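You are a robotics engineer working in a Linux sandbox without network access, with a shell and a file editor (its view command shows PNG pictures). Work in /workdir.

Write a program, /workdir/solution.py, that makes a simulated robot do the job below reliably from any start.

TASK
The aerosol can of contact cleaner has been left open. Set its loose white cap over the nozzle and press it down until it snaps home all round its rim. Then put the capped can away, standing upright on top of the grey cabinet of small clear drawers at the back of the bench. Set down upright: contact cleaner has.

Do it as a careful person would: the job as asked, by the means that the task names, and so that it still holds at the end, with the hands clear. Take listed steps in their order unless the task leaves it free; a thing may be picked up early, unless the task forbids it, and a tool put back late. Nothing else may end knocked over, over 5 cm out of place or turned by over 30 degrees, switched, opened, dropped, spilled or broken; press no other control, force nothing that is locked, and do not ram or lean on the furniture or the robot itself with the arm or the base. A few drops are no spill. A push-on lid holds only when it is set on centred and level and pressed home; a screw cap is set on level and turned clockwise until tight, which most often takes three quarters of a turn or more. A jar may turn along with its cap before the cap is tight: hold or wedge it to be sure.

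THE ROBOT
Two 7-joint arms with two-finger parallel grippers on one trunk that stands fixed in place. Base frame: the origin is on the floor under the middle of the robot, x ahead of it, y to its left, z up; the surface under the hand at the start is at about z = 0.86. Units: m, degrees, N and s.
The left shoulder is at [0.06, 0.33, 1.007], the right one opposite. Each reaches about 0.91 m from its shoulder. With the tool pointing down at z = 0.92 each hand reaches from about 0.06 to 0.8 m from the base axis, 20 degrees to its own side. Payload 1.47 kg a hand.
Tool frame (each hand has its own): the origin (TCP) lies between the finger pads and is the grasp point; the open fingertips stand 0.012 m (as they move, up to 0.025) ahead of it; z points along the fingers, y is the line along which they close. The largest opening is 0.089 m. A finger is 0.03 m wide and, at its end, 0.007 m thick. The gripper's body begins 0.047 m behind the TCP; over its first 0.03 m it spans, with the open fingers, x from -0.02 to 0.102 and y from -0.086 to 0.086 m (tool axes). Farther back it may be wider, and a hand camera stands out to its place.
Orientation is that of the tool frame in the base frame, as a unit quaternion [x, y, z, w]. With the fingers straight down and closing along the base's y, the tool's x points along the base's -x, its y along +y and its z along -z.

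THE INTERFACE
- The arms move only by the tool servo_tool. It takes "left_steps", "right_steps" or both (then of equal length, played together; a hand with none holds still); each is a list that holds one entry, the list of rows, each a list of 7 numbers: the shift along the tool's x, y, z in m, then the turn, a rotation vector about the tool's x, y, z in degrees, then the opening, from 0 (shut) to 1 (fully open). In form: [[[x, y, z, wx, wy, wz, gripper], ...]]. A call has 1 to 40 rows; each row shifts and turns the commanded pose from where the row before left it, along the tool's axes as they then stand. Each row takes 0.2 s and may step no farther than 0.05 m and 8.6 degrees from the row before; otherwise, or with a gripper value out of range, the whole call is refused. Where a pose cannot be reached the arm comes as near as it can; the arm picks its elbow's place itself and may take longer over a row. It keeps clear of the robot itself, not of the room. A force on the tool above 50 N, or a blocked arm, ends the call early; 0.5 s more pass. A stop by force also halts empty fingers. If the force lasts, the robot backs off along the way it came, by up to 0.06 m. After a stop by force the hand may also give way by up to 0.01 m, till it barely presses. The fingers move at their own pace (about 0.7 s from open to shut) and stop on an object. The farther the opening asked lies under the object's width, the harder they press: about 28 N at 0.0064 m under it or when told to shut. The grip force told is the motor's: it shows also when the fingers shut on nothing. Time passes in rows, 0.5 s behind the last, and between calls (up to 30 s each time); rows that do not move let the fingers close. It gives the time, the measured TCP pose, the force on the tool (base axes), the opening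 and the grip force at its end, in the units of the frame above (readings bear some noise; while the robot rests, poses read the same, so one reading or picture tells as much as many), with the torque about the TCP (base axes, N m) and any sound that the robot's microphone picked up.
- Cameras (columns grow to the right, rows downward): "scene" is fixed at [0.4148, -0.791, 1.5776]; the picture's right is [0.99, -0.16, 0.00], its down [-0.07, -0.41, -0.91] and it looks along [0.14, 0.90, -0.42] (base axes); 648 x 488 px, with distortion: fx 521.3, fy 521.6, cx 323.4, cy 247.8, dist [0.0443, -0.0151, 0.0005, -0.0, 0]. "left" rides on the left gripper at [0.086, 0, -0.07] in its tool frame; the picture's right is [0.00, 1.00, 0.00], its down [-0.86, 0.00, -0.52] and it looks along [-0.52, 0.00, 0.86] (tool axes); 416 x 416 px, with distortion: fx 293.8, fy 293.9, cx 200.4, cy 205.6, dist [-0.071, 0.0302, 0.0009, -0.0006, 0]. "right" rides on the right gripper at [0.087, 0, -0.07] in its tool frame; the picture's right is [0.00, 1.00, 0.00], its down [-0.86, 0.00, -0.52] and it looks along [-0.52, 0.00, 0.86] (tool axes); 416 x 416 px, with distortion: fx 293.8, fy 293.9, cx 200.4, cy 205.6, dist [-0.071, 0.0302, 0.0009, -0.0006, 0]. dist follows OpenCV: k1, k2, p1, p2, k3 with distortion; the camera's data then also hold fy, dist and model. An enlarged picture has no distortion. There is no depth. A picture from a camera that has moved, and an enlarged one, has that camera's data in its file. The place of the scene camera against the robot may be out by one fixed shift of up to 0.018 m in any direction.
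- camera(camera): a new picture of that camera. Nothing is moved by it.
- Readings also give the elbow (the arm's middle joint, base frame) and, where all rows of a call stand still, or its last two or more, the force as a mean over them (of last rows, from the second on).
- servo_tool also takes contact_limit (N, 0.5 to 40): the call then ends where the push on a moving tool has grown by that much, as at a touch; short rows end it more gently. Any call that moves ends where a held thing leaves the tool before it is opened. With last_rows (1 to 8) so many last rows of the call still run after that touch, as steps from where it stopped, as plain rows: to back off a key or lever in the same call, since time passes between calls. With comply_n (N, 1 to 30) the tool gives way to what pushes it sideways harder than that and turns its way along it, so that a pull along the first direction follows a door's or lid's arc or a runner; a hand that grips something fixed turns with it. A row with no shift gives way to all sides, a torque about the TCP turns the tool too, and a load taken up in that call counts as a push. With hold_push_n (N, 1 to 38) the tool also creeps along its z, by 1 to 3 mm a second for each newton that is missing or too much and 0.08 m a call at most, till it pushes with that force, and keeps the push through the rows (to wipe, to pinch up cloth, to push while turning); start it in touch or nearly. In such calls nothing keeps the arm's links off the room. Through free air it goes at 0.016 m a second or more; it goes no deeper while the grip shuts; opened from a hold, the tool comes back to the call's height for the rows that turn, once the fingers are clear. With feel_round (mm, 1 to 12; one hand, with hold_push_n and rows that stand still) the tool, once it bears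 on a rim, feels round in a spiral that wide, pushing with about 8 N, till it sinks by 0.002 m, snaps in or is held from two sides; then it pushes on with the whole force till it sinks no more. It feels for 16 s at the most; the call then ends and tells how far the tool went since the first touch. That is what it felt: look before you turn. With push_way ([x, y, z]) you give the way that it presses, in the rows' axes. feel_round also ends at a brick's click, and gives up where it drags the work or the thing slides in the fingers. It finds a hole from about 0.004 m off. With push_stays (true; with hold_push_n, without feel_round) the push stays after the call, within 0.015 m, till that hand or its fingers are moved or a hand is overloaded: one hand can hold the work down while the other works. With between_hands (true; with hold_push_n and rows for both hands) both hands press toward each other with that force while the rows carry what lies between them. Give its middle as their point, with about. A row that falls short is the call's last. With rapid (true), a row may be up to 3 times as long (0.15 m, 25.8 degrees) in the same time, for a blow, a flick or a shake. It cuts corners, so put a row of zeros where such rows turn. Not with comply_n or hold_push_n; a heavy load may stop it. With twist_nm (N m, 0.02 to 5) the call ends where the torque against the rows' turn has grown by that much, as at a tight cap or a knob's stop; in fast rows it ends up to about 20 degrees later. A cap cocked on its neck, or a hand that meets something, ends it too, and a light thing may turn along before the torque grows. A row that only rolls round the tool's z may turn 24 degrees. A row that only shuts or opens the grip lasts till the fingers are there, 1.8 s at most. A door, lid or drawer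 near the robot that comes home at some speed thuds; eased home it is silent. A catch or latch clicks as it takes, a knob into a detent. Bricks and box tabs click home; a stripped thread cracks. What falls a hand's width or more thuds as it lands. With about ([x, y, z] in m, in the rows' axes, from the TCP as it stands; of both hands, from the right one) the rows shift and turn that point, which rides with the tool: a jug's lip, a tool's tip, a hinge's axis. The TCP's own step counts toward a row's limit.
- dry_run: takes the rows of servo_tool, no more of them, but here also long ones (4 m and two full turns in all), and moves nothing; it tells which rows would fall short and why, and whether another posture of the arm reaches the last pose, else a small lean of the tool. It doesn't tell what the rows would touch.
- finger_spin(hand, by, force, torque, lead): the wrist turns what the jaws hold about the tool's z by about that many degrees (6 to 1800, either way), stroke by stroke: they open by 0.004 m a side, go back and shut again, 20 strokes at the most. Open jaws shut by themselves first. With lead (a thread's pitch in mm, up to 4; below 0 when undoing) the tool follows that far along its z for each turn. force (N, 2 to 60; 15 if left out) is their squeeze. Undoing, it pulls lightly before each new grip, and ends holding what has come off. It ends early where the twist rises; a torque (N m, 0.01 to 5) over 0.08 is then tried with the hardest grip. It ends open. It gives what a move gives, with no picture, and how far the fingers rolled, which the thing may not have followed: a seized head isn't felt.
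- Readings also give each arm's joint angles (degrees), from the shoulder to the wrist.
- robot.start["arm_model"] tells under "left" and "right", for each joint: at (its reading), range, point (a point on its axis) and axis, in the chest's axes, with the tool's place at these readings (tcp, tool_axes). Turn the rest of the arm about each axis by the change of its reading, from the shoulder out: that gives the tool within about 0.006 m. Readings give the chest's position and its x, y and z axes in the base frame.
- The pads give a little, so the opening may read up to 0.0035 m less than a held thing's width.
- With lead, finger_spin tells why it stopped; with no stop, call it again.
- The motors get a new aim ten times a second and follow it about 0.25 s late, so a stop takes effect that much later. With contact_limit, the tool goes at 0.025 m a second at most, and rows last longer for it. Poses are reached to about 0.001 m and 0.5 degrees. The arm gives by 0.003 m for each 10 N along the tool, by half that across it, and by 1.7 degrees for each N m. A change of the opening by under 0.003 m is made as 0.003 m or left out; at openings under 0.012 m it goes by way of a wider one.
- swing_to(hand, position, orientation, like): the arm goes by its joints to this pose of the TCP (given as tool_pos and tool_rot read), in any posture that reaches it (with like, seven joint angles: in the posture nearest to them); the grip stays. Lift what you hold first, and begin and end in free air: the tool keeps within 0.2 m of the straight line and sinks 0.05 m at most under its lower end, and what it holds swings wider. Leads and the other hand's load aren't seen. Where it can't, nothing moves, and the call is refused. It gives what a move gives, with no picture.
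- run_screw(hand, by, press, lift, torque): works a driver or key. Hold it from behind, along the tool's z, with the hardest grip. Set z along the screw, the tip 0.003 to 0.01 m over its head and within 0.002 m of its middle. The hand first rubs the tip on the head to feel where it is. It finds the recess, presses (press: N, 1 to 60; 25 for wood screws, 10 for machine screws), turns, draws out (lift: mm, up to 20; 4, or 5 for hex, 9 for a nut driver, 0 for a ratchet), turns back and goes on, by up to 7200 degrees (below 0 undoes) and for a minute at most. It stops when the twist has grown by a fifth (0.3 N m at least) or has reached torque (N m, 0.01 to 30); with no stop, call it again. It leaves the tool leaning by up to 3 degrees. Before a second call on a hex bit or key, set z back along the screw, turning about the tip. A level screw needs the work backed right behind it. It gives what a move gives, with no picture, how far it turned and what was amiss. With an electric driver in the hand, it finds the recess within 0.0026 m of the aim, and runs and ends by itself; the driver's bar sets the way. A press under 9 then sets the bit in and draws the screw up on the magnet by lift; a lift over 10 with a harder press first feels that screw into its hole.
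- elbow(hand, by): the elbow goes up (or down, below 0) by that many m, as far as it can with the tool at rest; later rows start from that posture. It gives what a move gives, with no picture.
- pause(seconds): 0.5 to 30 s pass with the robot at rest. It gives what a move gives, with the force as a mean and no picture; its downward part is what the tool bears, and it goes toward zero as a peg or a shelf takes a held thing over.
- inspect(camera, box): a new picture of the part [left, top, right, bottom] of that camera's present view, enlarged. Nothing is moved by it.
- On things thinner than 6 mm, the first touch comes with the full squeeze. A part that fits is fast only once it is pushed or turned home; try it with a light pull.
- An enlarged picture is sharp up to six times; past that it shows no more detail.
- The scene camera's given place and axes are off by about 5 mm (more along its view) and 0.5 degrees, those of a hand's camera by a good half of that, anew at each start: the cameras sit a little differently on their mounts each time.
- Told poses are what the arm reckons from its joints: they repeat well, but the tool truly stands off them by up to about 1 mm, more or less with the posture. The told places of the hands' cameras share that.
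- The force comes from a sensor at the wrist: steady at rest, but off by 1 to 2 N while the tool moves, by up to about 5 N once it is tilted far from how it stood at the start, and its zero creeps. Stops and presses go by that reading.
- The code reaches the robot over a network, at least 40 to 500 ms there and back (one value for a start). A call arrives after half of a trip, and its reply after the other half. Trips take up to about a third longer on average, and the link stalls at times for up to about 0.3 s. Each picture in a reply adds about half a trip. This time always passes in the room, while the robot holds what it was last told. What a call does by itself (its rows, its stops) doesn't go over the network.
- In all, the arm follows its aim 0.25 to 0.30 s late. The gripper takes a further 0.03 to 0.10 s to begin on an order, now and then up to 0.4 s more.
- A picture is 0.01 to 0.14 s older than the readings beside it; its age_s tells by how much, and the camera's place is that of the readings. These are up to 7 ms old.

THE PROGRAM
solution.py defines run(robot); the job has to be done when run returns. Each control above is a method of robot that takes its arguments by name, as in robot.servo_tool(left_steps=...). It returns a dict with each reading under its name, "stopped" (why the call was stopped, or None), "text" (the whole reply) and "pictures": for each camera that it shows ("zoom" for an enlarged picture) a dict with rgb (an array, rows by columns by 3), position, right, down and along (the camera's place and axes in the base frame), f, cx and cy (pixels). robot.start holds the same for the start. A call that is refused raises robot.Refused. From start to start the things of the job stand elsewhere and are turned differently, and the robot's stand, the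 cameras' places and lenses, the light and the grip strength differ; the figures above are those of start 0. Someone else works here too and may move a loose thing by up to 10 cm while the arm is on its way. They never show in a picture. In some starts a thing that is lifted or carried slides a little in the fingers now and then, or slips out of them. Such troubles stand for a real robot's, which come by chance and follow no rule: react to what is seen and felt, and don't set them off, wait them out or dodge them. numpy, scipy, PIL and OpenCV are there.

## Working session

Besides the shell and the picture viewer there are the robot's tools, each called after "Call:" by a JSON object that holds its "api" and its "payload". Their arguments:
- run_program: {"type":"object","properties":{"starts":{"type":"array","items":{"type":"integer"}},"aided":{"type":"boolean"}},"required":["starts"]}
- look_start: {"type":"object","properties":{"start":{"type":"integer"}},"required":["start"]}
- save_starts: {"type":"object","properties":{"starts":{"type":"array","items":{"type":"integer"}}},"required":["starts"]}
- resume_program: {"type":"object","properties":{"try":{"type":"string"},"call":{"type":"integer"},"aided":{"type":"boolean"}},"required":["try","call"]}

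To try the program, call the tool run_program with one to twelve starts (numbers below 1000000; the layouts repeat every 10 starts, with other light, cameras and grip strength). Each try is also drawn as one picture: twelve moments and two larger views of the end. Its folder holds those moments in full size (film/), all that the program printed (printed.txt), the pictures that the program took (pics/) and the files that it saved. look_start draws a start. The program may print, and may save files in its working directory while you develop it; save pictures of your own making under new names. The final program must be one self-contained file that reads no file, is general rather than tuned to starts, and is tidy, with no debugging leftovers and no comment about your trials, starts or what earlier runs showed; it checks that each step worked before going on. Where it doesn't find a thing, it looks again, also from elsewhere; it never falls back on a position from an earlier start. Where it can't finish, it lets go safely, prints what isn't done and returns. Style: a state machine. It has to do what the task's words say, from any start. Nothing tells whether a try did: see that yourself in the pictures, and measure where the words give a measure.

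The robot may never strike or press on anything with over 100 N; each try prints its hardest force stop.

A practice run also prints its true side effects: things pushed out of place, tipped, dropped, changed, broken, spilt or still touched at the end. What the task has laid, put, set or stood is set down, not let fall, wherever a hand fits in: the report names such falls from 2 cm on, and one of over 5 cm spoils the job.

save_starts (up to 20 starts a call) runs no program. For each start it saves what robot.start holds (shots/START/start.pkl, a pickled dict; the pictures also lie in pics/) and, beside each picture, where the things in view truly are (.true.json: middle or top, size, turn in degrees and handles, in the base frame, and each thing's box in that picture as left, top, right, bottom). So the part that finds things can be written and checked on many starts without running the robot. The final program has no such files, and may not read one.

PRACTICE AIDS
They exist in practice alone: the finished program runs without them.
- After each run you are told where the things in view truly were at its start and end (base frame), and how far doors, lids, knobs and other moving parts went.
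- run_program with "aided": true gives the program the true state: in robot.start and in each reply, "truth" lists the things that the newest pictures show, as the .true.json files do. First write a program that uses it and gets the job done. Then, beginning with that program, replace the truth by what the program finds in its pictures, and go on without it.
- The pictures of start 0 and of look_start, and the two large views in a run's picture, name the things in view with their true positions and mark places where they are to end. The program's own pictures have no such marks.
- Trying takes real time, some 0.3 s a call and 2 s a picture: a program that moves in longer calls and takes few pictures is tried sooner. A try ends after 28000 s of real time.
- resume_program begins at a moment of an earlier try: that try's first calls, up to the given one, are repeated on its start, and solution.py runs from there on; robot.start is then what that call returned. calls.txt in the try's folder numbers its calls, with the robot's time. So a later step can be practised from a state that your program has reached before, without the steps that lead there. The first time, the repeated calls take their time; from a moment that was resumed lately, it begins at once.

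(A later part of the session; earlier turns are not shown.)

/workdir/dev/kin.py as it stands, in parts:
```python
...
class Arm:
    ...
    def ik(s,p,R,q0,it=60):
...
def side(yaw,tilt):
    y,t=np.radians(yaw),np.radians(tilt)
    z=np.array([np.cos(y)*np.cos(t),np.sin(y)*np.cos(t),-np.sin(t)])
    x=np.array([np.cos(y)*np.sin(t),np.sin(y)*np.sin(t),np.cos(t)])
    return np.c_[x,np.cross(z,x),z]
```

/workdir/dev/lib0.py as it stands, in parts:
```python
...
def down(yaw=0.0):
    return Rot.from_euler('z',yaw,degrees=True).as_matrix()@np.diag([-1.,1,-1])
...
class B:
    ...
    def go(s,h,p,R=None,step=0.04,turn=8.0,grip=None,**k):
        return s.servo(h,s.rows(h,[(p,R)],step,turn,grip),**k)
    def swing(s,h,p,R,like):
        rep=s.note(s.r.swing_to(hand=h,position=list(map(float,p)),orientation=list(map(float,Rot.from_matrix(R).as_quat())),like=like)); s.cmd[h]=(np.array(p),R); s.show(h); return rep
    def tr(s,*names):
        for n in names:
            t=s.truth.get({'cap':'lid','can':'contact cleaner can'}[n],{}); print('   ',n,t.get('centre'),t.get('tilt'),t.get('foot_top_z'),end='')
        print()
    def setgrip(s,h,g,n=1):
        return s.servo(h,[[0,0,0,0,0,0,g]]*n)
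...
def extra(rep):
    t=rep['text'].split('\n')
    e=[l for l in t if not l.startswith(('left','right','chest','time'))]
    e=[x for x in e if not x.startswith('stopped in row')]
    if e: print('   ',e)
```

Call:
{"api": "run_program", "payload": {"starts": [10], "aided": true}}

```text
start 10: the program ran to its end; ended at 67 s after 50 calls; force stops 0; side effects: lubricant can/cap is still touched; picture: runs/005_start10/film.png
truly, at the start (base frame, m): contact cleaner can middle [0.374, 0.024, 0.941], turned 51.0 degrees; small parts cabinet top top [0.864, 0.055, 1.16], turned -90.0 degrees
truly, at the end (base frame, m): contact cleaner can middle [0.375, 0.028, 0.941], turned 52.0 degrees; small parts cabinet top top [0.864, 0.055, 1.16], turned -90.0 degrees; lid middle [0.375, 0.032, 1.055], turned -90.0 degrees; stripped tape transport middle [0.465, 0.2, 0.868], turned -87.0 degrees; drive pulley middle [0.45, 0.285, 0.867], turned -90.0 degrees; 3 x 6 mm tapping screw middle [0.458, 0.114, 0.862], turned -98.0 degrees; 3 x 8 mm tapping screw middle [0.452, 0.102, 0.862], turned 169.0 degrees; 3 x 6 mm tapping screw middle [0.453, 0.084, 0.862], turned -22.0 degrees; 3 x 6 mm countersunk screw middle [0.448, 0.077, 0.862], turned 124.0 degrees; 3 x 8 mm tapping screw middle [0.466, 0.085, 0.862], turned 119.0 degrees; catch block middle [0.483, 0.098, 0.864], turned -74.0 degrees; 3 x 8 mm tapping screw middle [0.456, 0.075, 0.862], turned -160.0 degrees; 3 x 8 mm tapping screw middle [0.467, 0.079, 0.862], turned 120.0 degrees; channel bracket middle [0.509, 0.119, 0.864], turned -81.0 degrees; 3 x 6 mm flange screw middle [0.455, 0.062, 0.862], turned 58.0 degrees; 3.5 x 10 mm tapping screw middle [0.467, 0.071, 0.862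], turned 167.0 degrees
truly, parts that move: joint yoke turns from -40 (shut) to 40 (open) degrees: 2.2 at the start, 2.2 to 2.2 on the way, 2.2 at the end; dryer start key slides from 0 (shut) to 2 (open) mm: -0 at the start, -0 to -0 on the way, -0 at the end
 w=0.066 g=15.4 q=[  45   -1    3  109    0   72 -131] stop=stopped in row 13 (right hand): the force on the tool changed by as mu
t=50.1 right p=[0.3741 0.0255 1.0195] z=[ 0.002  0.    -1.   ] F=[0.6, -0.5, 0.9] T=[0.02, -0.07, 0.0] w=0.066 g=14.7 q=[  45   -1    3  109    0   72 -131] stop=None
    cap [0.374, 0.025, 1.014] 0 [0.991, 1.037]    can [0.375, 0.025, 0.941] 0 [0.86, 1.022]
t=52.0 right p=[0.3733 0.0254 1.0597] z=[ 0.  0. -1.] F=[0.0, 0.0, -0.4] T=[0.0, -0.01, -0.01] w=0.066 g=15.1 q=[  45   -1    4  103    0   78 -131] stop=None
    cap [0.373, 0.025, 1.054] 0 [1.031, 1.077]    can [0.375, 0.025, 0.941] 0 [0.86, 1.022]
OFF (0, -0.004)
t=53.1 right p=[0.374  0.0211 1.0594] z=[ 0.  0. -1.] F=[0.2, 0.0, -0.1] T=[0.01, 0.02, -0.01] w=0.066 g=15.3 q=[  45   -2    3  104    0   78 -132] stop=None
t=56.4 right p=[0.3749 0.0213 1.0198] z=[ 0.002  0.008 -1.   ] F=[-0.1, 1.0, 0.8] T=[0.03, -0.02, 0.0] w=0.066 g=15.7 q=[  44   -2    4  110    0   71 -132] stop=stopped in row 13 (right hand): the force on the tool changed by as mu
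t=57.6 right p=[0.3741 0.0206 1.0202] z=[ 0.004  0.002 -1.   ] F=[0.2, 0.9, 1.2] T=[0.1, -0.02, 0.0] w=0.066 g=15.1 q=[  45   -2    4  110    0   71 -132] stop=None
    cap [0.374, 0.021, 1.015] 0 [0.992, 1.038]    can [0.375, 0.023, 0.941] 1 [0.86, 1.023]
t=59.7 right p=[0.3744 0.0205 1.0594] z=[-0.004  0.    -1.   ] F=[0.1, 0.1, -0.4] T=[-0.01, 0.0, -0.01] w=0.066 g=15.4 q=[  44   -2    4  104    0   78 -132] stop=None
    cap [0.374, 0.02, 1.054] 0 [1.031, 1.077]    can [0.375, 0.025, 0.941] 0 [0.86, 1.021]
OFF (0, 0.007)
t=60.9 right p=[0.3744 0.0309 1.0596] z=[-0.002  0.    -1.   ] F=[0.1, 0.1, 0.2] T=[0.0, 0.01, -0.01] w=0.066 g=15.3 q=[  45    0    4  102    0   78 -131] stop=None
t=64.0 right p=[0.375  0.0308 1.0203] z=[-0.004 -0.002 -1.   ] F=[0.1, -0.4, -0.1] T=[-0.02, -0.01, 0.0] w=0.066 g=15.3 q=[  44    0    5  108    0   72 -131] stop=stopped in row 12 (right hand): the force on the tool changed by as mu
t=65.3 right p=[0.375  0.0308 1.0208] z=[-0.002 -0.002 -1.   ] F=[0.0, -0.2, 0.0] T=[-0.04, 0.0, 0.0] w=0.066 g=15.5 q=[  44    0    5  108    0   72 -131] stop=None
    cap [0.375, 0.031, 1.015] 0 [0.992, 1.038]    can [0.375, 0.028, 0.941] 0 [0.86, 1.022]
t=67.1 right p=[0.3746 0.0323 1.0603] z=[-0.002  0.    -1.   ] F=[-0.1, -0.1, -0.2] T=[0.01, -0.03, 0.0] w=0.066 g=15.2 q=[  44    0    5  101    0   79 -131] stop=None
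    cap [0.375, 0.032, 1.055] 0 [1.032, 1.078]    can [0.375, 0.028, 0.941] 0 [0.86, 1.021]
```

```bash
cd /workdir/runs/005_start10; cut -c1-330 printed.txt | sed "s/q=.*stop=/stop=/; s/: the force on.*//; s/T=[^]]*] //" | head -62
```

```text
t=2.9 left p=[0.3739 0.2247 1.1301] z=[ 0.004 -1.     0.004] F=[-0.4, 3.0, -1.5] w=0.0888 g=0.1 stop=None
t=4.4 left p=[0.3739 0.1943 0.9799] z=[ 0.002 -1.    -0.002] F=[-0.4, 2.9, -1.7] w=0.0888 g=0.1 stop=None
t=7.3 right p=[ 0.2901 -0.1197  0.9505] z=[-0.002 -0.002 -1.   ] F=[-0.3, 0.2, -0.3] w=0.0888 g=0.3 stop=None
t=8.9 right p=[ 0.2898 -0.1193  0.8888] z=[-0.002  0.    -1.   ] F=[0.4, -0.2, -0.2] w=0.0888 g=0.0 stop=None
t=10.0 right p=[ 0.2899 -0.1192  0.8885] z=[ 0.  0. -1.] F=[0.1, -0.2, -0.2] w=0.0679 g=0.1 stop=None
t=11.4 right p=[ 0.2899 -0.1192  0.8887] z=[ 0.  0. -1.] F=[-0.1, 0.0, 0.5] w=0.0648 g=2.8 stop=None
t=12.5 right p=[ 0.29   -0.119   0.8892] z=[ 0.  0. -1.] F=[0.4, 0.2, 1.4] w=0.0631 g=8.5 stop=None
t=14.3 right p=[ 0.2896 -0.1197  1.0805] z=[ 0.002  0.002 -1.   ] F=[0.1, -0.2, -0.4] w=0.0628 g=8.0 stop=None
OFF (0, 0)
t=16.1 right p=[0.3736 0.0248 1.0599] z=[ 0.    -0.002 -1.   ] F=[0.2, 0.1, -0.8] w=0.0628 g=7.8 stop=None
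t=19.2 right p=[0.3741 0.0245 1.0199] z=[ 0.  0. -1.] F=[-0.1, -0.5, 0.8] w=0.066 g=14.8 stop=stopped in row 12 (right hand)
t=20.5 right p=[0.3741 0.0246 1.0199] z=[ 0.  0. -1.] F=[-0.4, -0.4, 0.3] w=0.066 g=15.0 stop=None
    cap [0.374, 0.024, 1.014] 0 [0.991, 1.037]    can [0.374, 0.024, 0.941] 0 [0.86, 1.022]
t=22.4 right p=[0.374  0.0236 1.0599] z=[ 0.  0. -1.] F=[0.0, -0.2, -0.4] w=0.066 g=15.0 stop=None
    cap [0.374, 0.023, 1.054] 0 [1.031, 1.077]    can [0.374, 0.024, 0.941] 0 [0.86, 1.021]
OFF (0.002, 0)
t=23.6 right p=[0.3763 0.0237 1.0597] z=[ 0.  0. -1.] F=[0.3, -0.2, -0.4] w=0.066 g=15.0 stop=None
t=26.7 right p=[0.3758 0.0244 1.0202] z=[ 0.    -0.002 -1.   ] F=[-0.8, -0.6, 0.8] w=0.066 g=14.5 stop=stopped in row 12 (right hand)
t=28.0 right p=[0.376  0.0244 1.0202] z=[ 0.  0. -1.] F=[-0.7, -0.3, 0.5] w=0.066 g=15.4 stop=None
    cap [0.376, 0.024, 1.014] 1 [0.991, 1.037]    can [0.375, 0.024, 0.941] 1 [0.86, 1.022]
t=29.7 right p=[0.3758 0.0238 1.0596] z=[ 0.  0. -1.] F=[0.2, 0.3, -0.5] w=0.066 g=15.7 stop=None
    cap [0.376, 0.024, 1.054] 1 [1.031, 1.077]    can [0.374, 0.024, 0.941] 0 [0.86, 1.022]
OFF (0.004, 0)
t=30.8 right p=[0.3778 0.0239 1.0598] z=[ 0.  0. -1.] F=[-0.1, 0.2, -0.6] w=0.066 g=15.9 stop=None
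t=33.9 right p=[0.3776 0.0244 1.0201] z=[-0.002  0.    -1.   ] F=[-1.0, 0.2, 1.0] w=0.066 g=15.3 stop=stopped in row 12 (right hand)
t=35.2 right p=[0.3778 0.0244 1.0205] z=[ 0.  0. -1.] F=[-0.5, 0.1, 1.9] w=0.066 g=15.3 stop=None
    cap [0.378, 0.024, 1.015] 2 [0.991, 1.039]    can [0.374, 0.024, 0.941] 0 [0.86, 1.022]
t=37.0 right p=[0.3779 0.0228 1.0599] z=[ 0.  0. -1.] F=[0.1, 0.0, -0.5] w=0.066 g=15.2 stop=None
    cap [0.378, 0.023, 1.054] 2 [1.03, 1.078]    can [0.374, 0.024, 0.941] 0 [0.86, 1.021]
OFF (-0.007, 0)
t=38.1 right p=[0.3671 0.0228 1.0595] z=[ 0.  0. -1.] F=[0.2, -0.1, -0.3] w=0.066 g=15.1 stop=None
t=41.3 right p=[0.3679 0.0238 1.0201] z=[ 0.  0. -1.] F=[0.5, 0.2, 0.6] w=0.066 g=15.1 stop=stopped in row 13 (right hand)
t=42.6 right p=[0.3679 0.0238 1.0202] z=[ 0.  0. -1.] F=[0.5, 0.2, 0.3] w=0.066 g=15.0 stop=None
    cap [0.367, 0.024, 1.014] 7 [0.988, 1.041]    can [0.374, 0.024, 0.941] 0 [0.86, 1.022]
t=44.3 right p=[0.366  0.0228 1.0604] z=[ 0.  0. -1.] F=[0.1, 0.4, -0.3] w=0.066 g=14.8 stop=None
    cap [0.365, 0.023, 1.055] 7 [1.028, 1.081]    can [0.374, 0.024, 0.941] 0 [0.86, 1.021]
OFF (0, 0.002)
t=45.6 right p=[0.3738 0.0246 1.0595] z=[ 0.  0. -1.] F=[0.0, 0.2, -0.4] w=0.066 g=15.3 stop=None
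t=48.8 right p=[0.3742 0.0255 1.0194] z=[ 0.002  0.    -1.   ] F=[0.6, -0.5, 1.2] w=0.066 g=15.4 stop=stopped in row 13 (right hand)
t=50.1 right p=[0.3741 0.0255 1.0195] z=[ 0.002  0.    -1.   ] F=[0.6, -0.5, 0.9] w=0.066 g=14.7 stop=None
    cap [0.374, 0.025, 1.014] 0 [0.991, 1.037]    can [0.375, 0.025, 0.941] 0 [0.86, 1.022]
t=52.0 right p=[0.3733 0.0254 1.0597] z=[ 0.  0. -1.] F=[0.0, 0.0, -0.4] w=0.066 g=15.1 stop=None
    cap [0.373, 0.025, 1.054] 0 [1.031, 1.077]    can [0.375, 0.025, 0.941] 0 [0.86, 1.022]
OFF (0, -0.004)
t=53.1 right p=[0.374  0.0211 1.0594] z=[ 0.  0. -1.] F=[0.2, 0.0, -0.1] w=0.066 g=15.3 stop=None
t=56.4 right p=[0.3749 0.0213 1.0198] z=[ 0.002  0.008 -1.   ] F=[-0.1, 1.0, 0.8] w=0.066 g=15.7 stop=stopped in row 13 (right hand)
t=57.6 right p=[0.3741 0.0206 1.0202] z=[ 0.004  0.002 -1.   ] F=[0.2, 0.9, 1.2] w=0.066 g=15.1 stop=None
    cap [0.374, 0.021, 1.015] 0 [0.992, 1.038]    can [0.375, 0.023, 0.941] 1 [0.86, 1.023]
t=59.7 right p=[0.3744 0.0205 1.0594] z=[-0.004  0.    -1.   ] F=[0.1, 0.1, -0.4] w=0.066 g=15.4 stop=None
    cap [0.374, 0.02, 1.054] 0 [1.031, 1.077]    can [0.375, 0.025, 0.941] 0 [0.86, 1.021]
OFF (0, 0.007)
t=60.9 right p=[0.3744 0.0309 1.0596] z=[-0.002  0.    -1.   ] F=[0.1, 0.1, 0.2] w=0.066 g=15.3 stop=None
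t=64.0 right p=[0.375  0.0308 1.0203] z=[-0.004 -0.002 -1.   ] F=[0.1, -0.4, -0.1] w=0.066 g=15.3 stop=stopped in row 12 (right hand)
t=65.3 right p=[0.375  0.0308 1.0208] z=[-0.002 -0.002 -1.   ] F=[0.0, -0.2, 0.0] w=0.066 g=15.5 stop=None
    cap [0.375, 0.031, 1.015] 0 [0.992, 1.038]    can [0.375, 0.028, 0.941] 0 [0.86, 1.022]
t=67.1 right p=[0.3746 0.0323 1.0603] z=[-0.002  0.    -1.   ] F=[-0.1, -0.1, -0.2] w=0.066 g=15.2 stop=None
    cap [0.375, 0.032, 1.055] 0 [1.032, 1.078]    can [0.375, 0.028, 0.941] 0 [0.86, 1.021]
```

```bash
cd /workdir/dev; cat > k3.py <<'EOF'
from kin import *
np.set_printoptions(precision=2,suppress=True,linewidth=170)
s=pickle.load(open('../shots/0/start.pkl','rb'))
A=Arm(s,'right'); sh=np.array([0.06,-0.33])
T=8
for can in [(0.19,-0.016),(0.16,-0.11),(0.257,0.133),(0.25,0.23),(0.39,0.06),(0.48,0.0),(0.33,-0.2)]:
  d=np.array(can)-sh; beta=np.degrees(np.arctan2(d[1],d[0]))
  for off in [35,50,65]:
    yaw=beta+off; R=side(yaw,T); g=np.array([*can,0.955]); back=-0.09*np.array([np.cos(np.radians(yaw)),np.sin(np.radians(yaw)),0])
    w=g[:2]+back[:2]*3.5-sh
    q=A.ik(g+back+[0,0,0.2],R,[np.degrees(np.arctan2(w[1],w[0])),-10,0,140,90,75,-130])
    out=[]
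    way=[(g+back+[0,0,0.2],yaw),(g+back,yaw),(g,yaw),(g+[0,0,0.34],yaw),(np.array([0.68,-0.09,1.295]),45),(np.array([0.85,0.04,1.295]),38),(np.array([0.85,0.04,1.25]),38)]
    for (p0,y0),(p1,y1) in zip(way,way[1:]):
        for u in np.linspace(0,1,12)[1:]:
            if q is not None: q=A.ik(p0+(p1-p0)*u,side(y0+(y1-y0)*u,T),q)
        out.append(None if q is None else ' '.join(str(int(v)) for v in q))
    print(can,int(yaw),[out[i] for i in (0,1,2,3,4)])
EOF
python3 k3.py; cd ..; python3 -c "
import cv2,numpy as np
a=cv2.imread('shots/7/pics/000_scene.png')[20:350,0:260]; b=cv2.imread('shots/2/pics/000_scene.png')[0:220,100:300];c=cv2.imread('runs/002_start0/film/08_27s.png')
print(c.shape)
c=c[20:180,150:370]
f=lambda x:cv2.resize(x,(int(x.shape[1]*520/x.shape[0]),520),interpolation=cv2.INTER_CUBIC)
cv2.imwrite('view/a.png',np.hstack([f(a),f(b),f(c)]))"
```

```text
(0.19, -0.016) 102 ['2 -30 -7 174 69 89 -145', '19 -30 9 175 99 78 -144', '18 -55 3 140 84 82 -84', '3 1 13 95 86 27 -90', None]
(0.19, -0.016) 117 ['8 -10 -5 158 63 95 -150', '18 -15 4 163 82 86 -148', '18 -42 0 132 82 98 -92', '4 1 12 95 86 27 -90', None]
(0.19, -0.016) 132 ['14 3 -5 142 57 101 -151', '21 -3 1 150 69 93 -149', '21 -28 -1 123 78 111 -97', '9 1 7 95 86 27 -90', None]
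(0.16, -0.11) 100 ['-26 -30 -13 173 40 105 -151', None, None, None, None]
(0.16, -0.11) 115 ['-12 -14 -9 161 43 104 -155', '-3 -28 0 173 61 99 -149', '-3 -51 -4 137 79 122 -90', '-16 2 34 95 85 26 -90', None]
(0.16, -0.11) 130 ['-1 -2 -7 149 42 107 -157', '5 -14 0 161 55 101 -153', '4 -38 -4 129 75 128 -97', '-4 2 22 95 86 26 -90', None]
(0.257, 0.133) 101 ['30 -6 0 154 102 73 -148', '38 0 8 146 116 64 -150', '37 -25 8 121 88 56 -92', '20 1 -3 95 87 27 -90', None]
(0.257, 0.133) 116 ['28 6 -1 139 85 83 -145', '36 8 5 136 96 74 -145', '35 -15 4 113 84 76 -95', '19 1 -2 95 87 27 -90', None]
(0.257, 0.133) 131 ['29 19 -2 120 73 94 -142', '36 17 2 124 82 85 -141', '35 -3 1 100 81 93 -97', '21 1 -4 95 87 27 -90', None]
(0.25, 0.23) 106 ['42 5 1 140 109 67 -147', '49 13 7 129 118 59 -148', '49 -8 8 106 87 48 -93', '28 1 -11 95 87 28 -90', None]
(0.25, 0.23) 121 ['39 17 0 124 91 79 -141', '46 20 5 119 99 70 -141', '46 0 4 97 84 69 -94', '27 1 -10 95 87 28 -90', None]
(0.25, 0.23) 136 ['38 30 -1 104 78 91 -136', '45 29 2 106 84 82 -135', '45 12 2 82 81 88 -94', '28 1 -11 95 87 28 -90', None]
(0.39, 0.06) 84 ['14 -5 0 153 103 72 -148', '22 1 8 144 116 64 -150', '21 -24 8 120 88 55 -92', '11 1 5 95 86 27 -90', None]
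(0.39, 0.06) 99 ['11 7 -1 137 85 83 -145', '19 9 5 135 97 74 -145', '18 -14 4 111 84 75 -95', '12 1 5 95 86 27 -90', None]
(0.39, 0.06) 114 ['12 20 -2 119 74 93 -142', '19 18 2 123 82 84 -141', '18 -2 1 99 81 93 -97', '14 1 2 95 86 27 -90', None]
(0.48, 0.0) 73 ['5 -2 0 149 105 71 -148', '12 5 8 140 117 62 -150', '11 -19 8 116 88 53 -93', '7 1 9 95 86 27 -90', None]
(0.48, 0.0) 88 ['2 10 -1 134 87 82 -144', '9 12 5 131 98 72 -144', '8 -10 5 107 84 73 -95', '8 1 9 95 86 27 -90', None]
(0.48, 0.0) 103 ['2 23 -2 115 75 93 -140', '9 21 2 118 83 83 -139', '8 1 2 94 81 91 -96', '11 1 6 95 86 27 -90', None]
(0.33, -0.2) 60 ['-50 -32 -10 176 57 96 -146', None, None, None, None]
(0.33, -0.2) 75 ['-41 -12 -7 160 55 99 -152', '-30 -21 3 168 75 91 -148', '-30 -46 -1 135 81 106 -91', '-37 3 56 95 84 25 -90', None]
(0.33, -0.2) 90 ['-32 0 -6 145 51 103 -154', '-25 -7 1 155 64 96 -151', '-25 -33 -2 126 77 117 -97', '-24 2 42 95 85 26 -90', None]
(400, 640, 3)
```

View /workdir/view/a.png

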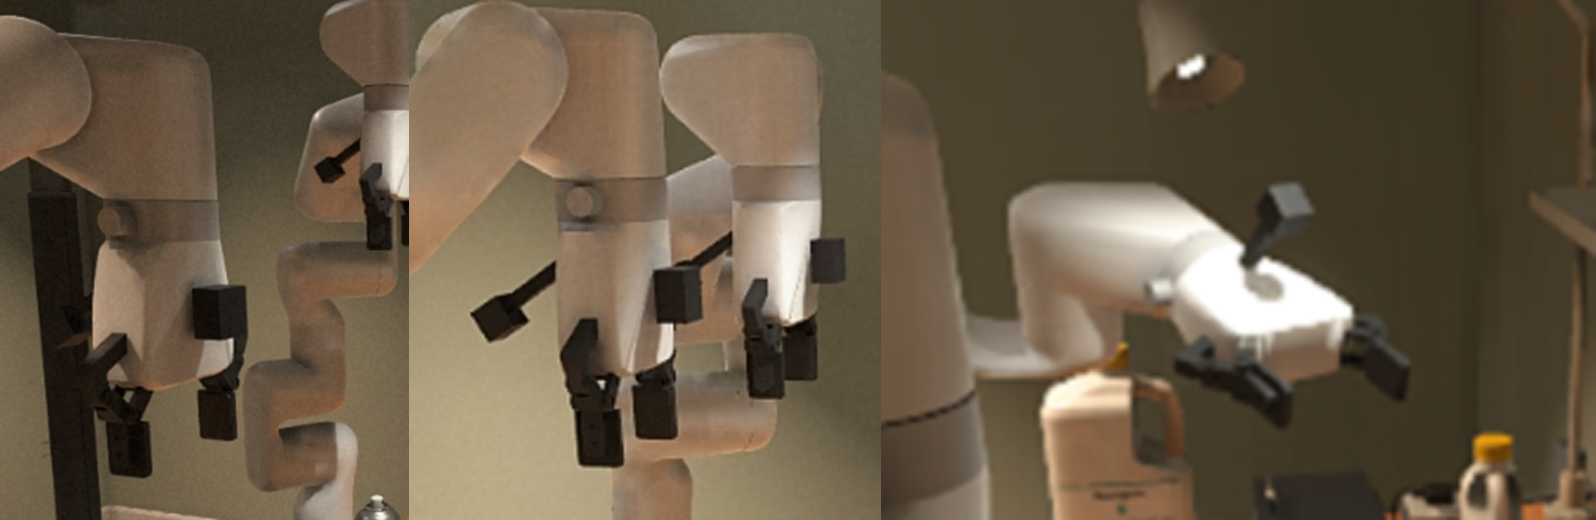

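```bash
cd /workdir/dev; cat > k4.py <<'EOF'
from kin import *
s=pickle.load(open('../shots/0/start.pkl','rb'))
A=Arm(s,'right')
for y in (0.005,-0.095):
 for T in (0,4,8):
  for z in (1.25,1.285):
    out=[]
    for yaw in (15,22,30,38):
        q=A.ik(np.array([0.68,-0.09,1.29]),side(45,T),[12,1,5,95,86,27,-90])
        best=None
        for u in np.linspace(0,1,10):
            if q is not None: q=A.ik(np.array([0.68+0.12*u,-0.09+(y+0.09)*u,z]),side(45+(yaw-45)*u,T),q)
        q845=None
        for x in np.arange(0.8,0.92,0.005):
            if q is not None: q=A.ik(np.array([x,y,z]),side(yaw,T),q,it=200)
            if q is None: break
            best=x
            if abs(x-0.845)<1e-4: q845=q
        out.append((yaw,best and round(float(best),3),None if q845 is None else ' '.join(str(int(v)) for v in q845)))
    print(y,T,z,out)
EOF
python3 k4.py
```

```text
0.005 0 1.25 [(15, None, None), (22, 0.865, '34 53 -16 39 66 -2 -52'), (30, 0.865, '28 50 -2 38 79 3 -78'), (38, 0.865, '24 48 0 40 86 14 -86')]
0.005 0 1.285 [(15, None, None), (22, 0.855, '36 56 -31 33 59 4 -34'), (30, 0.855, '29 53 -12 32 66 8 -56'), (38, 0.85, '25 52 -5 31 73 16 -68')]
0.005 4 1.25 [(15, None, None), (22, 0.865, '38 52 -28 42 63 3 -40'), (30, 0.865, '30 49 -9 41 68 7 -61'), (38, 0.86, '24 48 -3 40 74 16 -72')]
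0.005 4 1.285 [(15, 0.85, '41 60 -56 33 53 12 -6'), (22, 0.85, '36 55 -33 34 52 9 -25'), (30, 0.85, '29 52 -15 33 57 12 -44'), (38, 0.85, '24 53 -7 29 62 20 -56')]
0.005 8 1.25 [(15, 0.86, '45 57 -52 42 53 10 -12'), (22, 0.86, '38 51 -30 43 53 8 -29'), (30, 0.86, '30 48 -13 42 57 11 -48'), (38, 0.855, '24 48 -5 39 63 18 -60')]
0.005 8 1.285 [(15, 0.845, '38 58 -49 31 40 17 0'), (22, 0.85, '34 54 -31 33 42 14 -16'), (30, 0.85, '28 53 -16 31 46 17 -33'), (38, 0.845, '19 57 9 21 30 24 -38')]
-0.095 0 1.25 [(15, 0.9, '17 48 20 32 111 -16 -128'), (22, 0.9, '15 40 13 48 107 -3 -115'), (30, 0.9, '16 36 2 56 103 11 -105'), (38, 0.895, '13 36 1 58 99 23 -100')]
-0.095 0 1.285 [(15, 0.82, None), (22, 0.89, '20 39 2 50 82 0 -84'), (30, 0.885, '18 37 0 52 89 11 -90'), (38, 0.88, '14 37 0 52 89 23 -90')]
-0.095 4 1.25 [(15, 0.825, None), (22, 0.9, '20 38 2 56 81 0 -83'), (30, 0.895, '17 36 0 57 88 11 -89'), (38, 0.89, '14 36 0 57 88 23 -89')]
-0.095 4 1.285 [(15, 0.885, '36 41 -27 54 64 1 -46'), (22, 0.885, '25 38 -8 54 68 3 -63'), (30, 0.885, '19 37 -1 53 75 12 -75'), (38, 0.875, '14 37 0 51 79 24 -79')]
-0.095 8 1.25 [(15, 0.895, '36 40 -26 60 62 1 -45'), (22, 0.895, '25 37 -8 59 67 4 -62'), (30, 0.895, '18 36 -1 58 74 12 -74'), (38, 0.885, '14 36 0 56 77 23 -79')]
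-0.095 8 1.285 [(15, 0.885, '35 40 -28 56 48 5 -31'), (22, 0.885, '26 37 -12 55 54 7 -47'), (30, 0.88, '19 37 -3 53 63 15 -61'), (38, 0.87, '14 38 -1 49 68 26 -68')]
```

```bash
cd /workdir/dev; cat > e5.py <<'EOF'
def run(robot):
    b=B(robot); H='right'
    CAN='contact cleaner can'
    cab=np.array(b.truth['small parts cabinet top']['top'])
    pos=lambda n:np.array(b.truth[n]['centre'])
    def pic(name,c=H):
        b.pic(c,name); b.tr('cap','can')
        d=pickle.load(open(f'p{b.n:02d}_{name}.pkl','rb')); d['truth']=dict(b.truth); pickle.dump(d,open(f'p{b.n:02d}_{name}.pkl','wb'))
    b.go('left',[0.33,0.33,1.25],down(0))
    b.go(H,[0.36,-0.06,1.27],down(0)); pic('survey')
    cap=np.array([0.29,cab[1]-0.175,0.883])
    b.go(H,[cap[0]+0.03,cap[1],1.10],down(0)); pic('capA'); cap=pos('lid')
    b.go(H,[cap[0],cap[1]-0.03,1.10],down(-90)); pic('capB'); cap=pos('lid')
    d=pos(CAN)-cap; yaw=float(np.clip(np.degrees(np.arctan2(d[1],d[0])),-100,100))
    for i in range(3):
        b.go(H,[cap[0],cap[1],1.08],down(yaw))
        b.go(H,[cap[0],cap[1],0.95],down(yaw)); pic('capC')
        if np.linalg.norm(pos('lid')-cap)<0.003: break
        print('MOVED cap'); b.go(H,[cap[0],cap[1],1.08]); cap=pos('lid')
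    b.go(H,[cap[0],cap[1],0.888],step=0.02)
    extra(b.setgrip(H,0.66)); pic('capheld')
    extra(b.go(H,[cap[0],cap[1],1.10])); pic('caplift')
    can=pos(CAN)
    extra(b.go(H,[can[0]+0.06,can[1],1.10],down(0))); pic('canA')
    if b.state[H+'_grip_force']<3: print('LOST cap'); b.go(H,[0.36,-0.06,1.27],down(0)); pic('lost'); return
    for i in range(3):
        can=pos(CAN)
        extra(b.go(H,[can[0],can[1],1.065],down(0))); pic('canB')
        if np.linalg.norm(pos(CAN)-can)<0.003: break
        print('MOVED can')
    if b.state[H+'_grip_force']<3: print('LOST cap'); b.go(H,[0.36,-0.06,1.27],down(0)); pic('lost'); return
    extra(b.go(H,[can[0],can[1],0.99],step=0.004,contact_limit=4))
    extra(b.setgrip(H,1.0))
    b.go(H,[can[0],can[1],1.085]); pic('seated')
    b.setgrip(H,0.0)
    extra(b.go(H,[can[0],can[1],1.04],step=0.004,contact_limit=4))
    extra(b.go(H,b.cmd[H][0]-[0,0,0.017],step=0.001))
    b.go(H,[can[0],can[1],1.1]); b.setgrip(H,1.0); pic('pressed')
    can=pos(CAN)
    d=can[:2]-[0.06,-0.33]; yaw=np.degrees(np.arctan2(d[1],d[0]))+np.interp(np.linalg.norm(d),[0.3,0.5],[65,50]); R=side(yaw,5)
    u=np.array([np.cos(np.radians(yaw)),np.sin(np.radians(yaw)),0]); g=np.array([can[0],can[1],0.95])
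    w=d-0.33*u[:2]
    b.go(H,[can[0],can[1],1.2])
    b.swing(H,g-0.1*u+[0,0,0.22],R,[float(np.degrees(np.arctan2(w[1],w[0]))),0,0,140,80,85,-135])
    b.go(H,g-0.1*u,R); pic('side')
    if np.linalg.norm(pos(CAN)-can)>0.003: print('MOVED can late'); return
    b.go(H,g,step=0.02); extra(b.setgrip(H,0.0,3)); pic('canheld')
    extra(b.go(H,g+[0,0,0.03],step=0.015)); b.setgrip(H,0.0,3)
    extra(b.go(H,g+[0,0,0.34],step=0.03)); pic('canlift')
    tgt=np.array([0.842,min(cab[1]-0.07,0.0),1.25]); R=side(35,5); u=np.array([np.cos(np.radians(35)),np.sin(np.radians(35)),0])
    if b.state[H+'_width']>0.05: extra(b.go(H,tgt-0.16*u+[0,0,0.04],side(42,5),step=0.03,turn=5)); pic('canfront')
    if b.state[H+'_width']<0.05: print('LOST can'); pic('lost','left'); pic('lost','scene'); return
    extra(b.go(H,tgt+[0,0,0.028],R,step=0.02)); pic('canover')
    extra(b.go(H,tgt-[0,0,0.02],R,step=0.003,contact_limit=3)); pic('candown')
    extra(b.setgrip(H,1.0,3))
    b.go(H,b.cmd[H][0]-0.13*u,R,step=0.02); pic('done')
    b.go(H,b.cmd[H][0]-0.1*u+[0,0,0.08],side(30,10)); pic('done')
EOF
cat lib0.py e5.py > ../solution.py; cat > ../dev/sum.sh <<'EOF'
#!/bin/bash
cut -c1-330 $1/printed.txt | sed "s/: the force on.*//; s/T=[^]]*] //; s/stop=None//; s/ right / /; s/  */ /g"
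EOF
chmod +x sum.sh
```

```text
(no output)
```

Call:
{"api": "run_program", "payload": {"starts": [20], "aided": true}}

```text
start 20: the program ran to its end; ended at 69 s after 51 calls; force stops 0; side effects: none; picture: runs/006_start20/film.png
truly, at the start (base frame, m): contact cleaner can middle [0.374, 0.024, 0.941], turned 51.0 degrees; small parts cabinet top top [0.864, 0.055, 1.16], turned -90.0 degrees; drive pulley middle [0.45, 0.285, 0.867], turned -90.0 degrees; brass gear middle [0.48, 0.34, 0.866], turned -90.0 degrees; sponge middle [0.46, 0.48, 0.876]; nylon pinion middle [0.51, 0.275, 0.866], turned -90.0 degrees; stripped tape transport middle [0.465, 0.2, 0.868], turned -87.0 degrees
truly, at the end (base frame, m): contact cleaner can middle [0.842, -0.015, 1.241], turned -14.0 degrees; small parts cabinet top top [0.864, 0.055, 1.16], turned -90.0 degrees; lid middle [0.842, -0.015, 1.313], turned 147.0 degrees; top right small parts cabinet drawer middle [0.859, -0.09, 1.108], slid to 0.0 (shut 0.0, open 0.125); tape measure middle [0.879, -0.37, 1.301], turned -90.0 degrees; top third small parts cabinet drawer middle [0.859, 0.007, 1.108], slid to 0.0 (shut 0.0, open 0.125); adjustable spanner middle [0.914, -0.183, 1.567], turned -175.0 degrees; insulating tape middle [0.836, 0.166, 1.329], turned -71.0 degrees; second right small parts cabinet drawer middle [0.859, -0.09, 1.035], slid to 0.0 (shut 0.0, open 0.125); second third small parts cabinet drawer middle [0.859, 0.007, 1.035], slid to 0.0 (shut 0.0, open 0.125); top second small parts cabinet drawer middle [0.859, 0.104, 1.108], slid to 0.0 (shut 0.0, open 0.125); drive pulley middle [0.45, 0.285, 0.867], turned -90.0 degrees; brass gear middle [0.48,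 0.34, 0.866], turned -90.0 degrees; sponge middle [0.46, 0.48, 0.876]; third right small parts cabinet drawer middle [0.859, -0.09, 0.962], slid to 0.0 (shut 0.0, open 0.125); nylon pinion middle [0.51, 0.275, 0.866], turned -90.0 degrees
truly, parts that move: joint yoke turns from -40 (shut) to 40 (open) degrees: 2.2 at the start, 2.2 to 2.2 on the way, 2.2 at the end; test key slides from 0 (shut) to 2 (open) mm: -0 at the start, -0 to -0 on the way, -0 at the end; joint cross turns from -40 (shut) to 40 (open) degrees: -30.9 at the start, -30.9 to -30.9 on the way, -30.9 at the end; top right small parts cabinet drawer slides from 0 (shut) to 125 (open) mm: 0 at the start, 0 to 0 on the way, 0 at the end; top third small parts cabinet drawer slides from 0 (shut) to 125 (open) mm: 0 at the start, 0 to 0 on the way, 0 at the end; second right small parts cabinet drawer slides from 0 (shut) to 125 (open) mm: 0 at the start, 0 to 0 on the way, 0 at the end; top second small parts cabinet drawer slides from 0 (shut) to 125 (open) mm: 0 at the start, 0 to 0 on the way, 0 at the end; second third small parts cabinet drawer slides from 0 (shut) to 125 (open) mm: 0 at the start, 0 to 0 on the way, 0 at the end
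089] F=[-2.0, 1.6, -2.2] T=[0.28, -0.06, -0.18] w=0.0887 g=0.0 q=[  -1    9   20  140   93   78 -149] stop=None
t=48.0 right p=[0.3739 0.0235 0.9497] z=[-0.182  0.979 -0.089] F=[-1.4, 1.2, -2.1] T=[0.25, -0.03, -0.15] w=0.0652 g=27.7 q=[  -1    9   20  141   93   78 -149] stop=None
    cap [0.374, 0.024, 1.013] 0 [0.99, 1.036]    can [0.374, 0.024, 0.941] 0 [0.86, 1.022]
t=49.1 right p=[0.3737 0.0242 0.9797] z=[-0.182  0.979 -0.089] F=[-1.8, 1.3, -3.8] T=[0.25, -0.05, -0.15] w=0.0652 g=28.3 q=[  -1    4   20  141   94   80 -144] stop=None
t=50.3 right p=[0.3738 0.0239 0.9796] z=[-0.18   0.98  -0.089] F=[-1.7, 1.2, -4.0] T=[0.28, -0.04, -0.15] w=0.0652 g=28.0 q=[  -1    4   20  141   94   80 -144] stop=None
t=53.2 right p=[0.3745 0.0234 1.2907] z=[-0.182  0.979 -0.089] F=[-1.3, 1.4, -3.9] T=[0.26, -0.06, -0.1] w=0.0652 g=27.9 q=[ -2 -21  17 119  91  88 -98] stop=None
    cap [0.374, 0.024, 1.353] 0 [1.33, 1.376]    can [0.374, 0.024, 1.281] 0 [1.2, 1.362]
t=56.5 right p=[ 0.7114 -0.108   1.2906] z=[ 0.74   0.667 -0.084] F=[-2.6, 1.0, -1.8] T=[0.02, -0.08, -0.33] w=0.0652 g=27.5 q=[ -5   7  22  92  93  25 -98] stop=None
    cap [0.711, -0.107, 1.353] 0 [1.33, 1.376]    can [0.712, -0.107, 1.281] 0 [1.2, 1.362]
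t=59.1 right p=[ 0.8423 -0.0157  1.2785] z=[ 0.815  0.573 -0.084] F=[-2.6, 0.3, -2.0] T=[0.05, -0.1, -0.23] w=0.0652 g=27.8 q=[ 20  45   6  44  55  12 -60] stop=None
    cap [0.842, -0.015, 1.341] 0 [1.318, 1.364]    can [0.843, -0.015, 1.269] 0 [1.188, 1.35]
t=62.4 right p=[ 0.8413 -0.0158  1.2504] z=[ 0.814  0.574 -0.087] F=[-2.8, 0.5, -0.3] T=[0.05, 0.0, -0.22] w=0.0652 g=28.1 q=[ 17  44  14  49  61   8 -70] stop=stopped in row 13 (right hand): the force on the tool changed by as mu
    cap [0.842, -0.015, 1.313] 0 [1.29, 1.336]    can [0.842, -0.015, 1.241] 0 [1.16, 1.322]
t=63.9 right p=[ 0.8413 -0.0158  1.2503] z=[ 0.814  0.574 -0.087] F=[-2.4, 0.6, 0.0] T=[0.02, -0.06, -0.24] w=0.0887 g=0.1 q=[ 17  44  14  49  61   8 -70] stop=None
t=66.1 right p=[ 0.735  -0.0907  1.2503] z=[ 0.814  0.574 -0.087] F=[-2.2, 0.7, 0.1] T=[0.01, -0.06, -0.25] w=0.0887 g=0.0 q=[ -10   14   36   87  105    9 -114] stop=None
    cap [0.842, -0.015, 1.313] 0 [1.29, 1.336]    can [0.842, -0.015, 1.241] 0 [1.16, 1.321]
t=68.5 right p=[ 0.6539 -0.1469  1.3311] z=[ 0.852  0.493 -0.174] F=[-2.1, 0.2, 0.3] T=[0.01, -0.05, -0.14] w=0.0887 g=0.1 q=[-16  -8  32 102  74  16 -72] stop=None
    cap [0.842, -0.015, 1.313] 0 [1.29, 1.336]    can [0.842, -0.015, 1.241] 0 [1.16, 1.321]
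```

```bash
cd /workdir; dev/sum.sh runs/006_start20 | head -60
```

```text
t=0.8 left p=[0.3305 0.3306 1.2497] z=[ 0. 0. -1.] F=[-0.1, -0.2, 0.0] w=0.0887 g=0.1 q=[-60 -37 29 93 19 118 153] 
t=2.2 p=[ 0.3593 -0.0604 1.2705] z=[ 0. 0.002 -1. ] F=[-0.6, -0.1, 0.9] w=0.0887 g=0.1 q=[ 34 0 8 65 0 115 -138] 
 cap [0.29, -0.12, 0.883] 0 [0.86, 0.905] can [0.374, 0.024, 0.941] 0 [0.86, 1.021]
t=4.1 p=[ 0.3202 -0.1205 1.1005] z=[ 0. 0.004 -1. ] F=[-0.3, -0.3, 0.3] w=0.0887 g=0.1 q=[ 33 -28 4 121 2 86 -143] 
 cap [0.29, -0.12, 0.883] 0 [0.86, 0.905] can [0.374, 0.024, 0.941] 0 [0.86, 1.021]
t=7.3 p=[ 0.2893 -0.1502 1.0997] z=[ 0.003 0. -1. ] F=[0.0, 0.0, 0.0] w=0.0887 g=0.1 q=[ 14 -38 16 127 10 90 -64] 
 cap [0.29, -0.12, 0.883] 0 [0.86, 0.905] can [0.374, 0.024, 0.941] 0 [0.86, 1.021]
t=11.8 p=[ 0.2896 -0.1207 1.0786] z=[ 0.001 -0.002 -1. ] F=[-0.1, -0.2, 0.3] w=0.0887 g=0.1 q=[ 89 -41 -32 127 -20 89 -175] 
t=13.2 p=[ 0.2896 -0.121 0.949 ] z=[ 0. 0. -1.] F=[-0.1, -0.1, -0.3] w=0.0887 g=0.1 q=[ 102 -50 -49 146 -37 75 -164] 
 cap [0.29, -0.12, 0.883] 0 [0.86, 0.905] can [0.374, 0.024, 0.941] 0 [0.86, 1.021]
t=14.8 p=[ 0.2895 -0.1209 0.887 ] z=[ 0.001 -0.002 -1. ] F=[0.2, -0.4, 0.1] w=0.0887 g=0.0 q=[ 102 -46 -57 152 -42 64 -163] 
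t=16.6 p=[ 0.2893 -0.1209 0.8873] z=[ 0. 0. -1.] F=[0.1, -0.6, 0.7] w=0.0616 g=10.6 q=[ 102 -46 -57 152 -42 64 -163] 
 cap [0.29, -0.12, 0.883] 0 [0.86, 0.906] can [0.374, 0.024, 0.941] 0 [0.86, 1.021]
t=18.5 p=[ 0.2899 -0.1202 1.0989] z=[ 0.001 -0.002 -1. ] F=[0.0, 0.1, -0.1] w=0.0616 g=10.7 q=[ 108 -49 -39 122 -29 98 -164] 
 cap [0.29, -0.119, 1.094] 0 [1.071, 1.117] can [0.374, 0.024, 0.941] 0 [0.86, 1.021]
t=20.9 p=[0.4338 0.0243 1.0992] z=[ 0.004 -0.002 -1. ] F=[0.0, 0.1, 0.6] w=0.0616 g=11.0 q=[ 103 20 -73 85 19 89 -150] 
 cap [0.435, 0.023, 1.094] 0 [1.071, 1.116] can [0.374, 0.024, 0.941] 0 [0.86, 1.021]
t=22.2 p=[0.3738 0.0234 1.0633] z=[-0. -0.002 -1. ] F=[-0.3, -0.3, 0.5] w=0.0616 g=11.2 q=[ 143 9 -100 102 9 80 -139] 
 cap [0.375, 0.024, 1.059] 0 [1.036, 1.082] can [0.374, 0.024, 0.941] 0 [0.86, 1.021]
t=25.7 p=[0.3737 0.0239 1.0182] z=[ 0.002 -0.002 -1. ] F=[-0.7, -0.3, 0.7] w=0.0652 g=20.6 q=[ 142 9 -98 109 10 72 -139] stop=stopped in row 14 (right hand)
t=26.7 p=[0.3738 0.0231 1.0179] z=[ 0.002 -0.002 -1. ] F=[0.1, -0.1, 0.0] w=0.0884 g=0.1 q=[ 142 10 -98 110 10 72 -139] 
t=27.7 p=[0.3746 0.0231 1.0848] z=[ 0.004 -0.002 -1. ] F=[0.2, -0.2, 0.0] w=0.0884 g=0.1 q=[ 142 10 -100 99 9 83 -139] 
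 cap [0.374, 0.023, 1.014] 0 [0.991, 1.037] can [0.374, 0.024, 0.941] 0 [0.86, 1.021]
t=29.4 p=[0.3744 0.023 1.0848] z=[ 0.002 -0.002 -1. ] F=[0.0, -0.1, 0.1] w=0.0 g=19.6 q=[ 142 9 -99 99 9 83 -139] 
t=31.6 p=[0.3744 0.0237 1.0611] z=[ 0.002 -0.002 -1. ] F=[0.1, -0.1, 0.5] w=0.0 g=22.5 q=[ 142 10 -100 103 10 79 -140] stop=stopped in row 8 (right hand)
t=35.7 p=[0.3755 0.0247 1.0597] z=[ 0.004 0.008 -1. ] F=[-5.2, -3.7, 30.8] w=0.0 g=21.6 q=[ 142 10 -100 103 10 78 -140] 
 ['heard: snap']
t=36.7 p=[0.3739 0.0243 1.0999] z=[ 0.002 -0.002 -1. ] F=[-0.2, -0.1, -0.1] w=0.0 g=20.3 q=[ 139 9 -97 96 9 85 -138] 
t=38.1 p=[0.3736 0.0236 1.1001] z=[ 0.004 -0. -1. ] F=[-0.1, 0.0, -0.1] w=0.0887 g=0.1 q=[ 140 9 -98 96 9 85 -139] 
 cap [0.374, 0.024, 1.013] 0 [0.99, 1.036] can [0.374, 0.024, 0.941] 0 [0.86, 1.021]
t=39.6 p=[0.3737 0.0239 1.2 ] z=[ 0.004 0. -1. ] F=[0.2, 0.0, 0.1] w=0.0887 g=0.0 q=[ 110 16 -78 71 16 105 -143] 
t=42.8 p=[ 0.392 -0.0749 1.1698] z=[-0.179 0.98 -0.084] F=[-1.7, 1.3, -2.1] w=0.0887 g=0.1 q=[ -12 -17 11 132 83 100 -117] 
t=44.6 p=[ 0.3918 -0.0748 0.9499] z=[-0.182 0.98 -0.085] F=[-1.9, 1.3, -2.5] w=0.0887 g=0.1 q=[ -10 8 12 141 79 89 -149] 
 cap [0.374, 0.024, 1.013] 0 [0.99, 1.036] can [0.374, 0.024, 0.941] 0 [0.86, 1.021]
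t=46.3 p=[0.3737 0.0237 0.9496] z=[-0.182 0.979 -0.089] F=[-2.0, 1.6, -2.2] w=0.0887 g=0.0 q=[ -1 9 20 140 93 78 -149] 
t=48.0 p=[0.3739 0.0235 0.9497] z=[-0.182 0.979 -0.089] F=[-1.4, 1.2, -2.1] w=0.0652 g=27.7 q=[ -1 9 20 141 93 78 -149] 
 cap [0.374, 0.024, 1.013] 0 [0.99, 1.036] can [0.374, 0.024, 0.941] 0 [0.86, 1.022]
t=49.1 p=[0.3737 0.0242 0.9797] z=[-0.182 0.979 -0.089] F=[-1.8, 1.3, -3.8] w=0.0652 g=28.3 q=[ -1 4 20 141 94 80 -144] 
t=50.3 p=[0.3738 0.0239 0.9796] z=[-0.18 0.98 -0.089] F=[-1.7, 1.2, -4.0] w=0.0652 g=28.0 q=[ -1 4 20 141 94 80 -144] 
t=53.2 p=[0.3745 0.0234 1.2907] z=[-0.182 0.979 -0.089] F=[-1.3, 1.4, -3.9] w=0.0652 g=27.9 q=[ -2 -21 17 119 91 88 -98] 
 cap [0.374, 0.024, 1.353] 0 [1.33, 1.376] can [0.374, 0.024, 1.281] 0 [1.2, 1.362]
t=56.5 p=[ 0.7114 -0.108 1.2906] z=[ 0.74 0.667 -0.084] F=[-2.6, 1.0, -1.8] w=0.0652 g=27.5 q=[ -5 7 22 92 93 25 -98] 
 cap [0.711, -0.107, 1.353] 0 [1.33, 1.376] can [0.712, -0.107, 1.281] 0 [1.2, 1.362]
t=59.1 p=[ 0.8423 -0.0157 1.2785] z=[ 0.815 0.573 -0.084] F=[-2.6, 0.3, -2.0] w=0.0652 g=27.8 q=[ 20 45 6 44 55 12 -60] 
 cap [0.842, -0.015, 1.341] 0 [1.318, 1.364] can [0.843, -0.015, 1.269] 0 [1.188, 1.35]
t=62.4 p=[ 0.8413 -0.0158 1.2504] z=[ 0.814 0.574 -0.087] F=[-2.8, 0.5, -0.3] w=0.0652 g=28.1 q=[ 17 44 14 49 61 8 -70] stop=stopped in row 13 (right hand)
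 cap [0.842, -0.015, 1.313] 0 [1.29, 1.336] can [0.842, -0.015, 1.241] 0 [1.16, 1.322]
t=63.9 p=[ 0.8413 -0.0158 1.2503] z=[ 0.814 0.574 -0.087] F=[-2.4, 0.6, 0.0] w=0.0887 g=0.1 q=[ 17 44 14 49 61 8 -70] 
t=66.1 p=[ 0.735 -0.0907 1.2503] z=[ 0.814 0.574 -0.087] F=[-2.2, 0.7, 0.1] w=0.0887 g=0.0 q=[ -10 14 36 87 105 9 -114] 
 cap [0.842, -0.015, 1.313] 0 [1.29, 1.336] can [0.842, -0.015, 1.241] 0 [1.16, 1.321]
t=68.5 p=[ 0.6539 -0.1469 1.3311] z=[ 0.852 0.493 -0.174] F=[-2.1, 0.2, 0.3] w=0.0887 g=0.1 q=[-16 -8 32 102 74 16 -72] 
 cap [0.842, -0.015, 1.313] 0 [1.29, 1.336] can [0.842, -0.015, 1.241] 0 [1.16, 1.321]
```

```bash
cd /workdir/dev; cat > quiet.py <<'EOF'
import builtins
def print(*a,**k):
    with open('log.txt','a') as f: builtins.print(*a,**k,file=f)
    if a and isinstance(a[0],str) and a[0].startswith(('MOVED','LOST')): builtins.print(*a)
EOF
sed -i 's/,-100,100))/,-100,25))/' e5.py; sed -i 's/printed.txt/log.txt/' sum.sh; cat quiet.py lib0.py e5.py > ../solution.py
```

```text
(no output)
```

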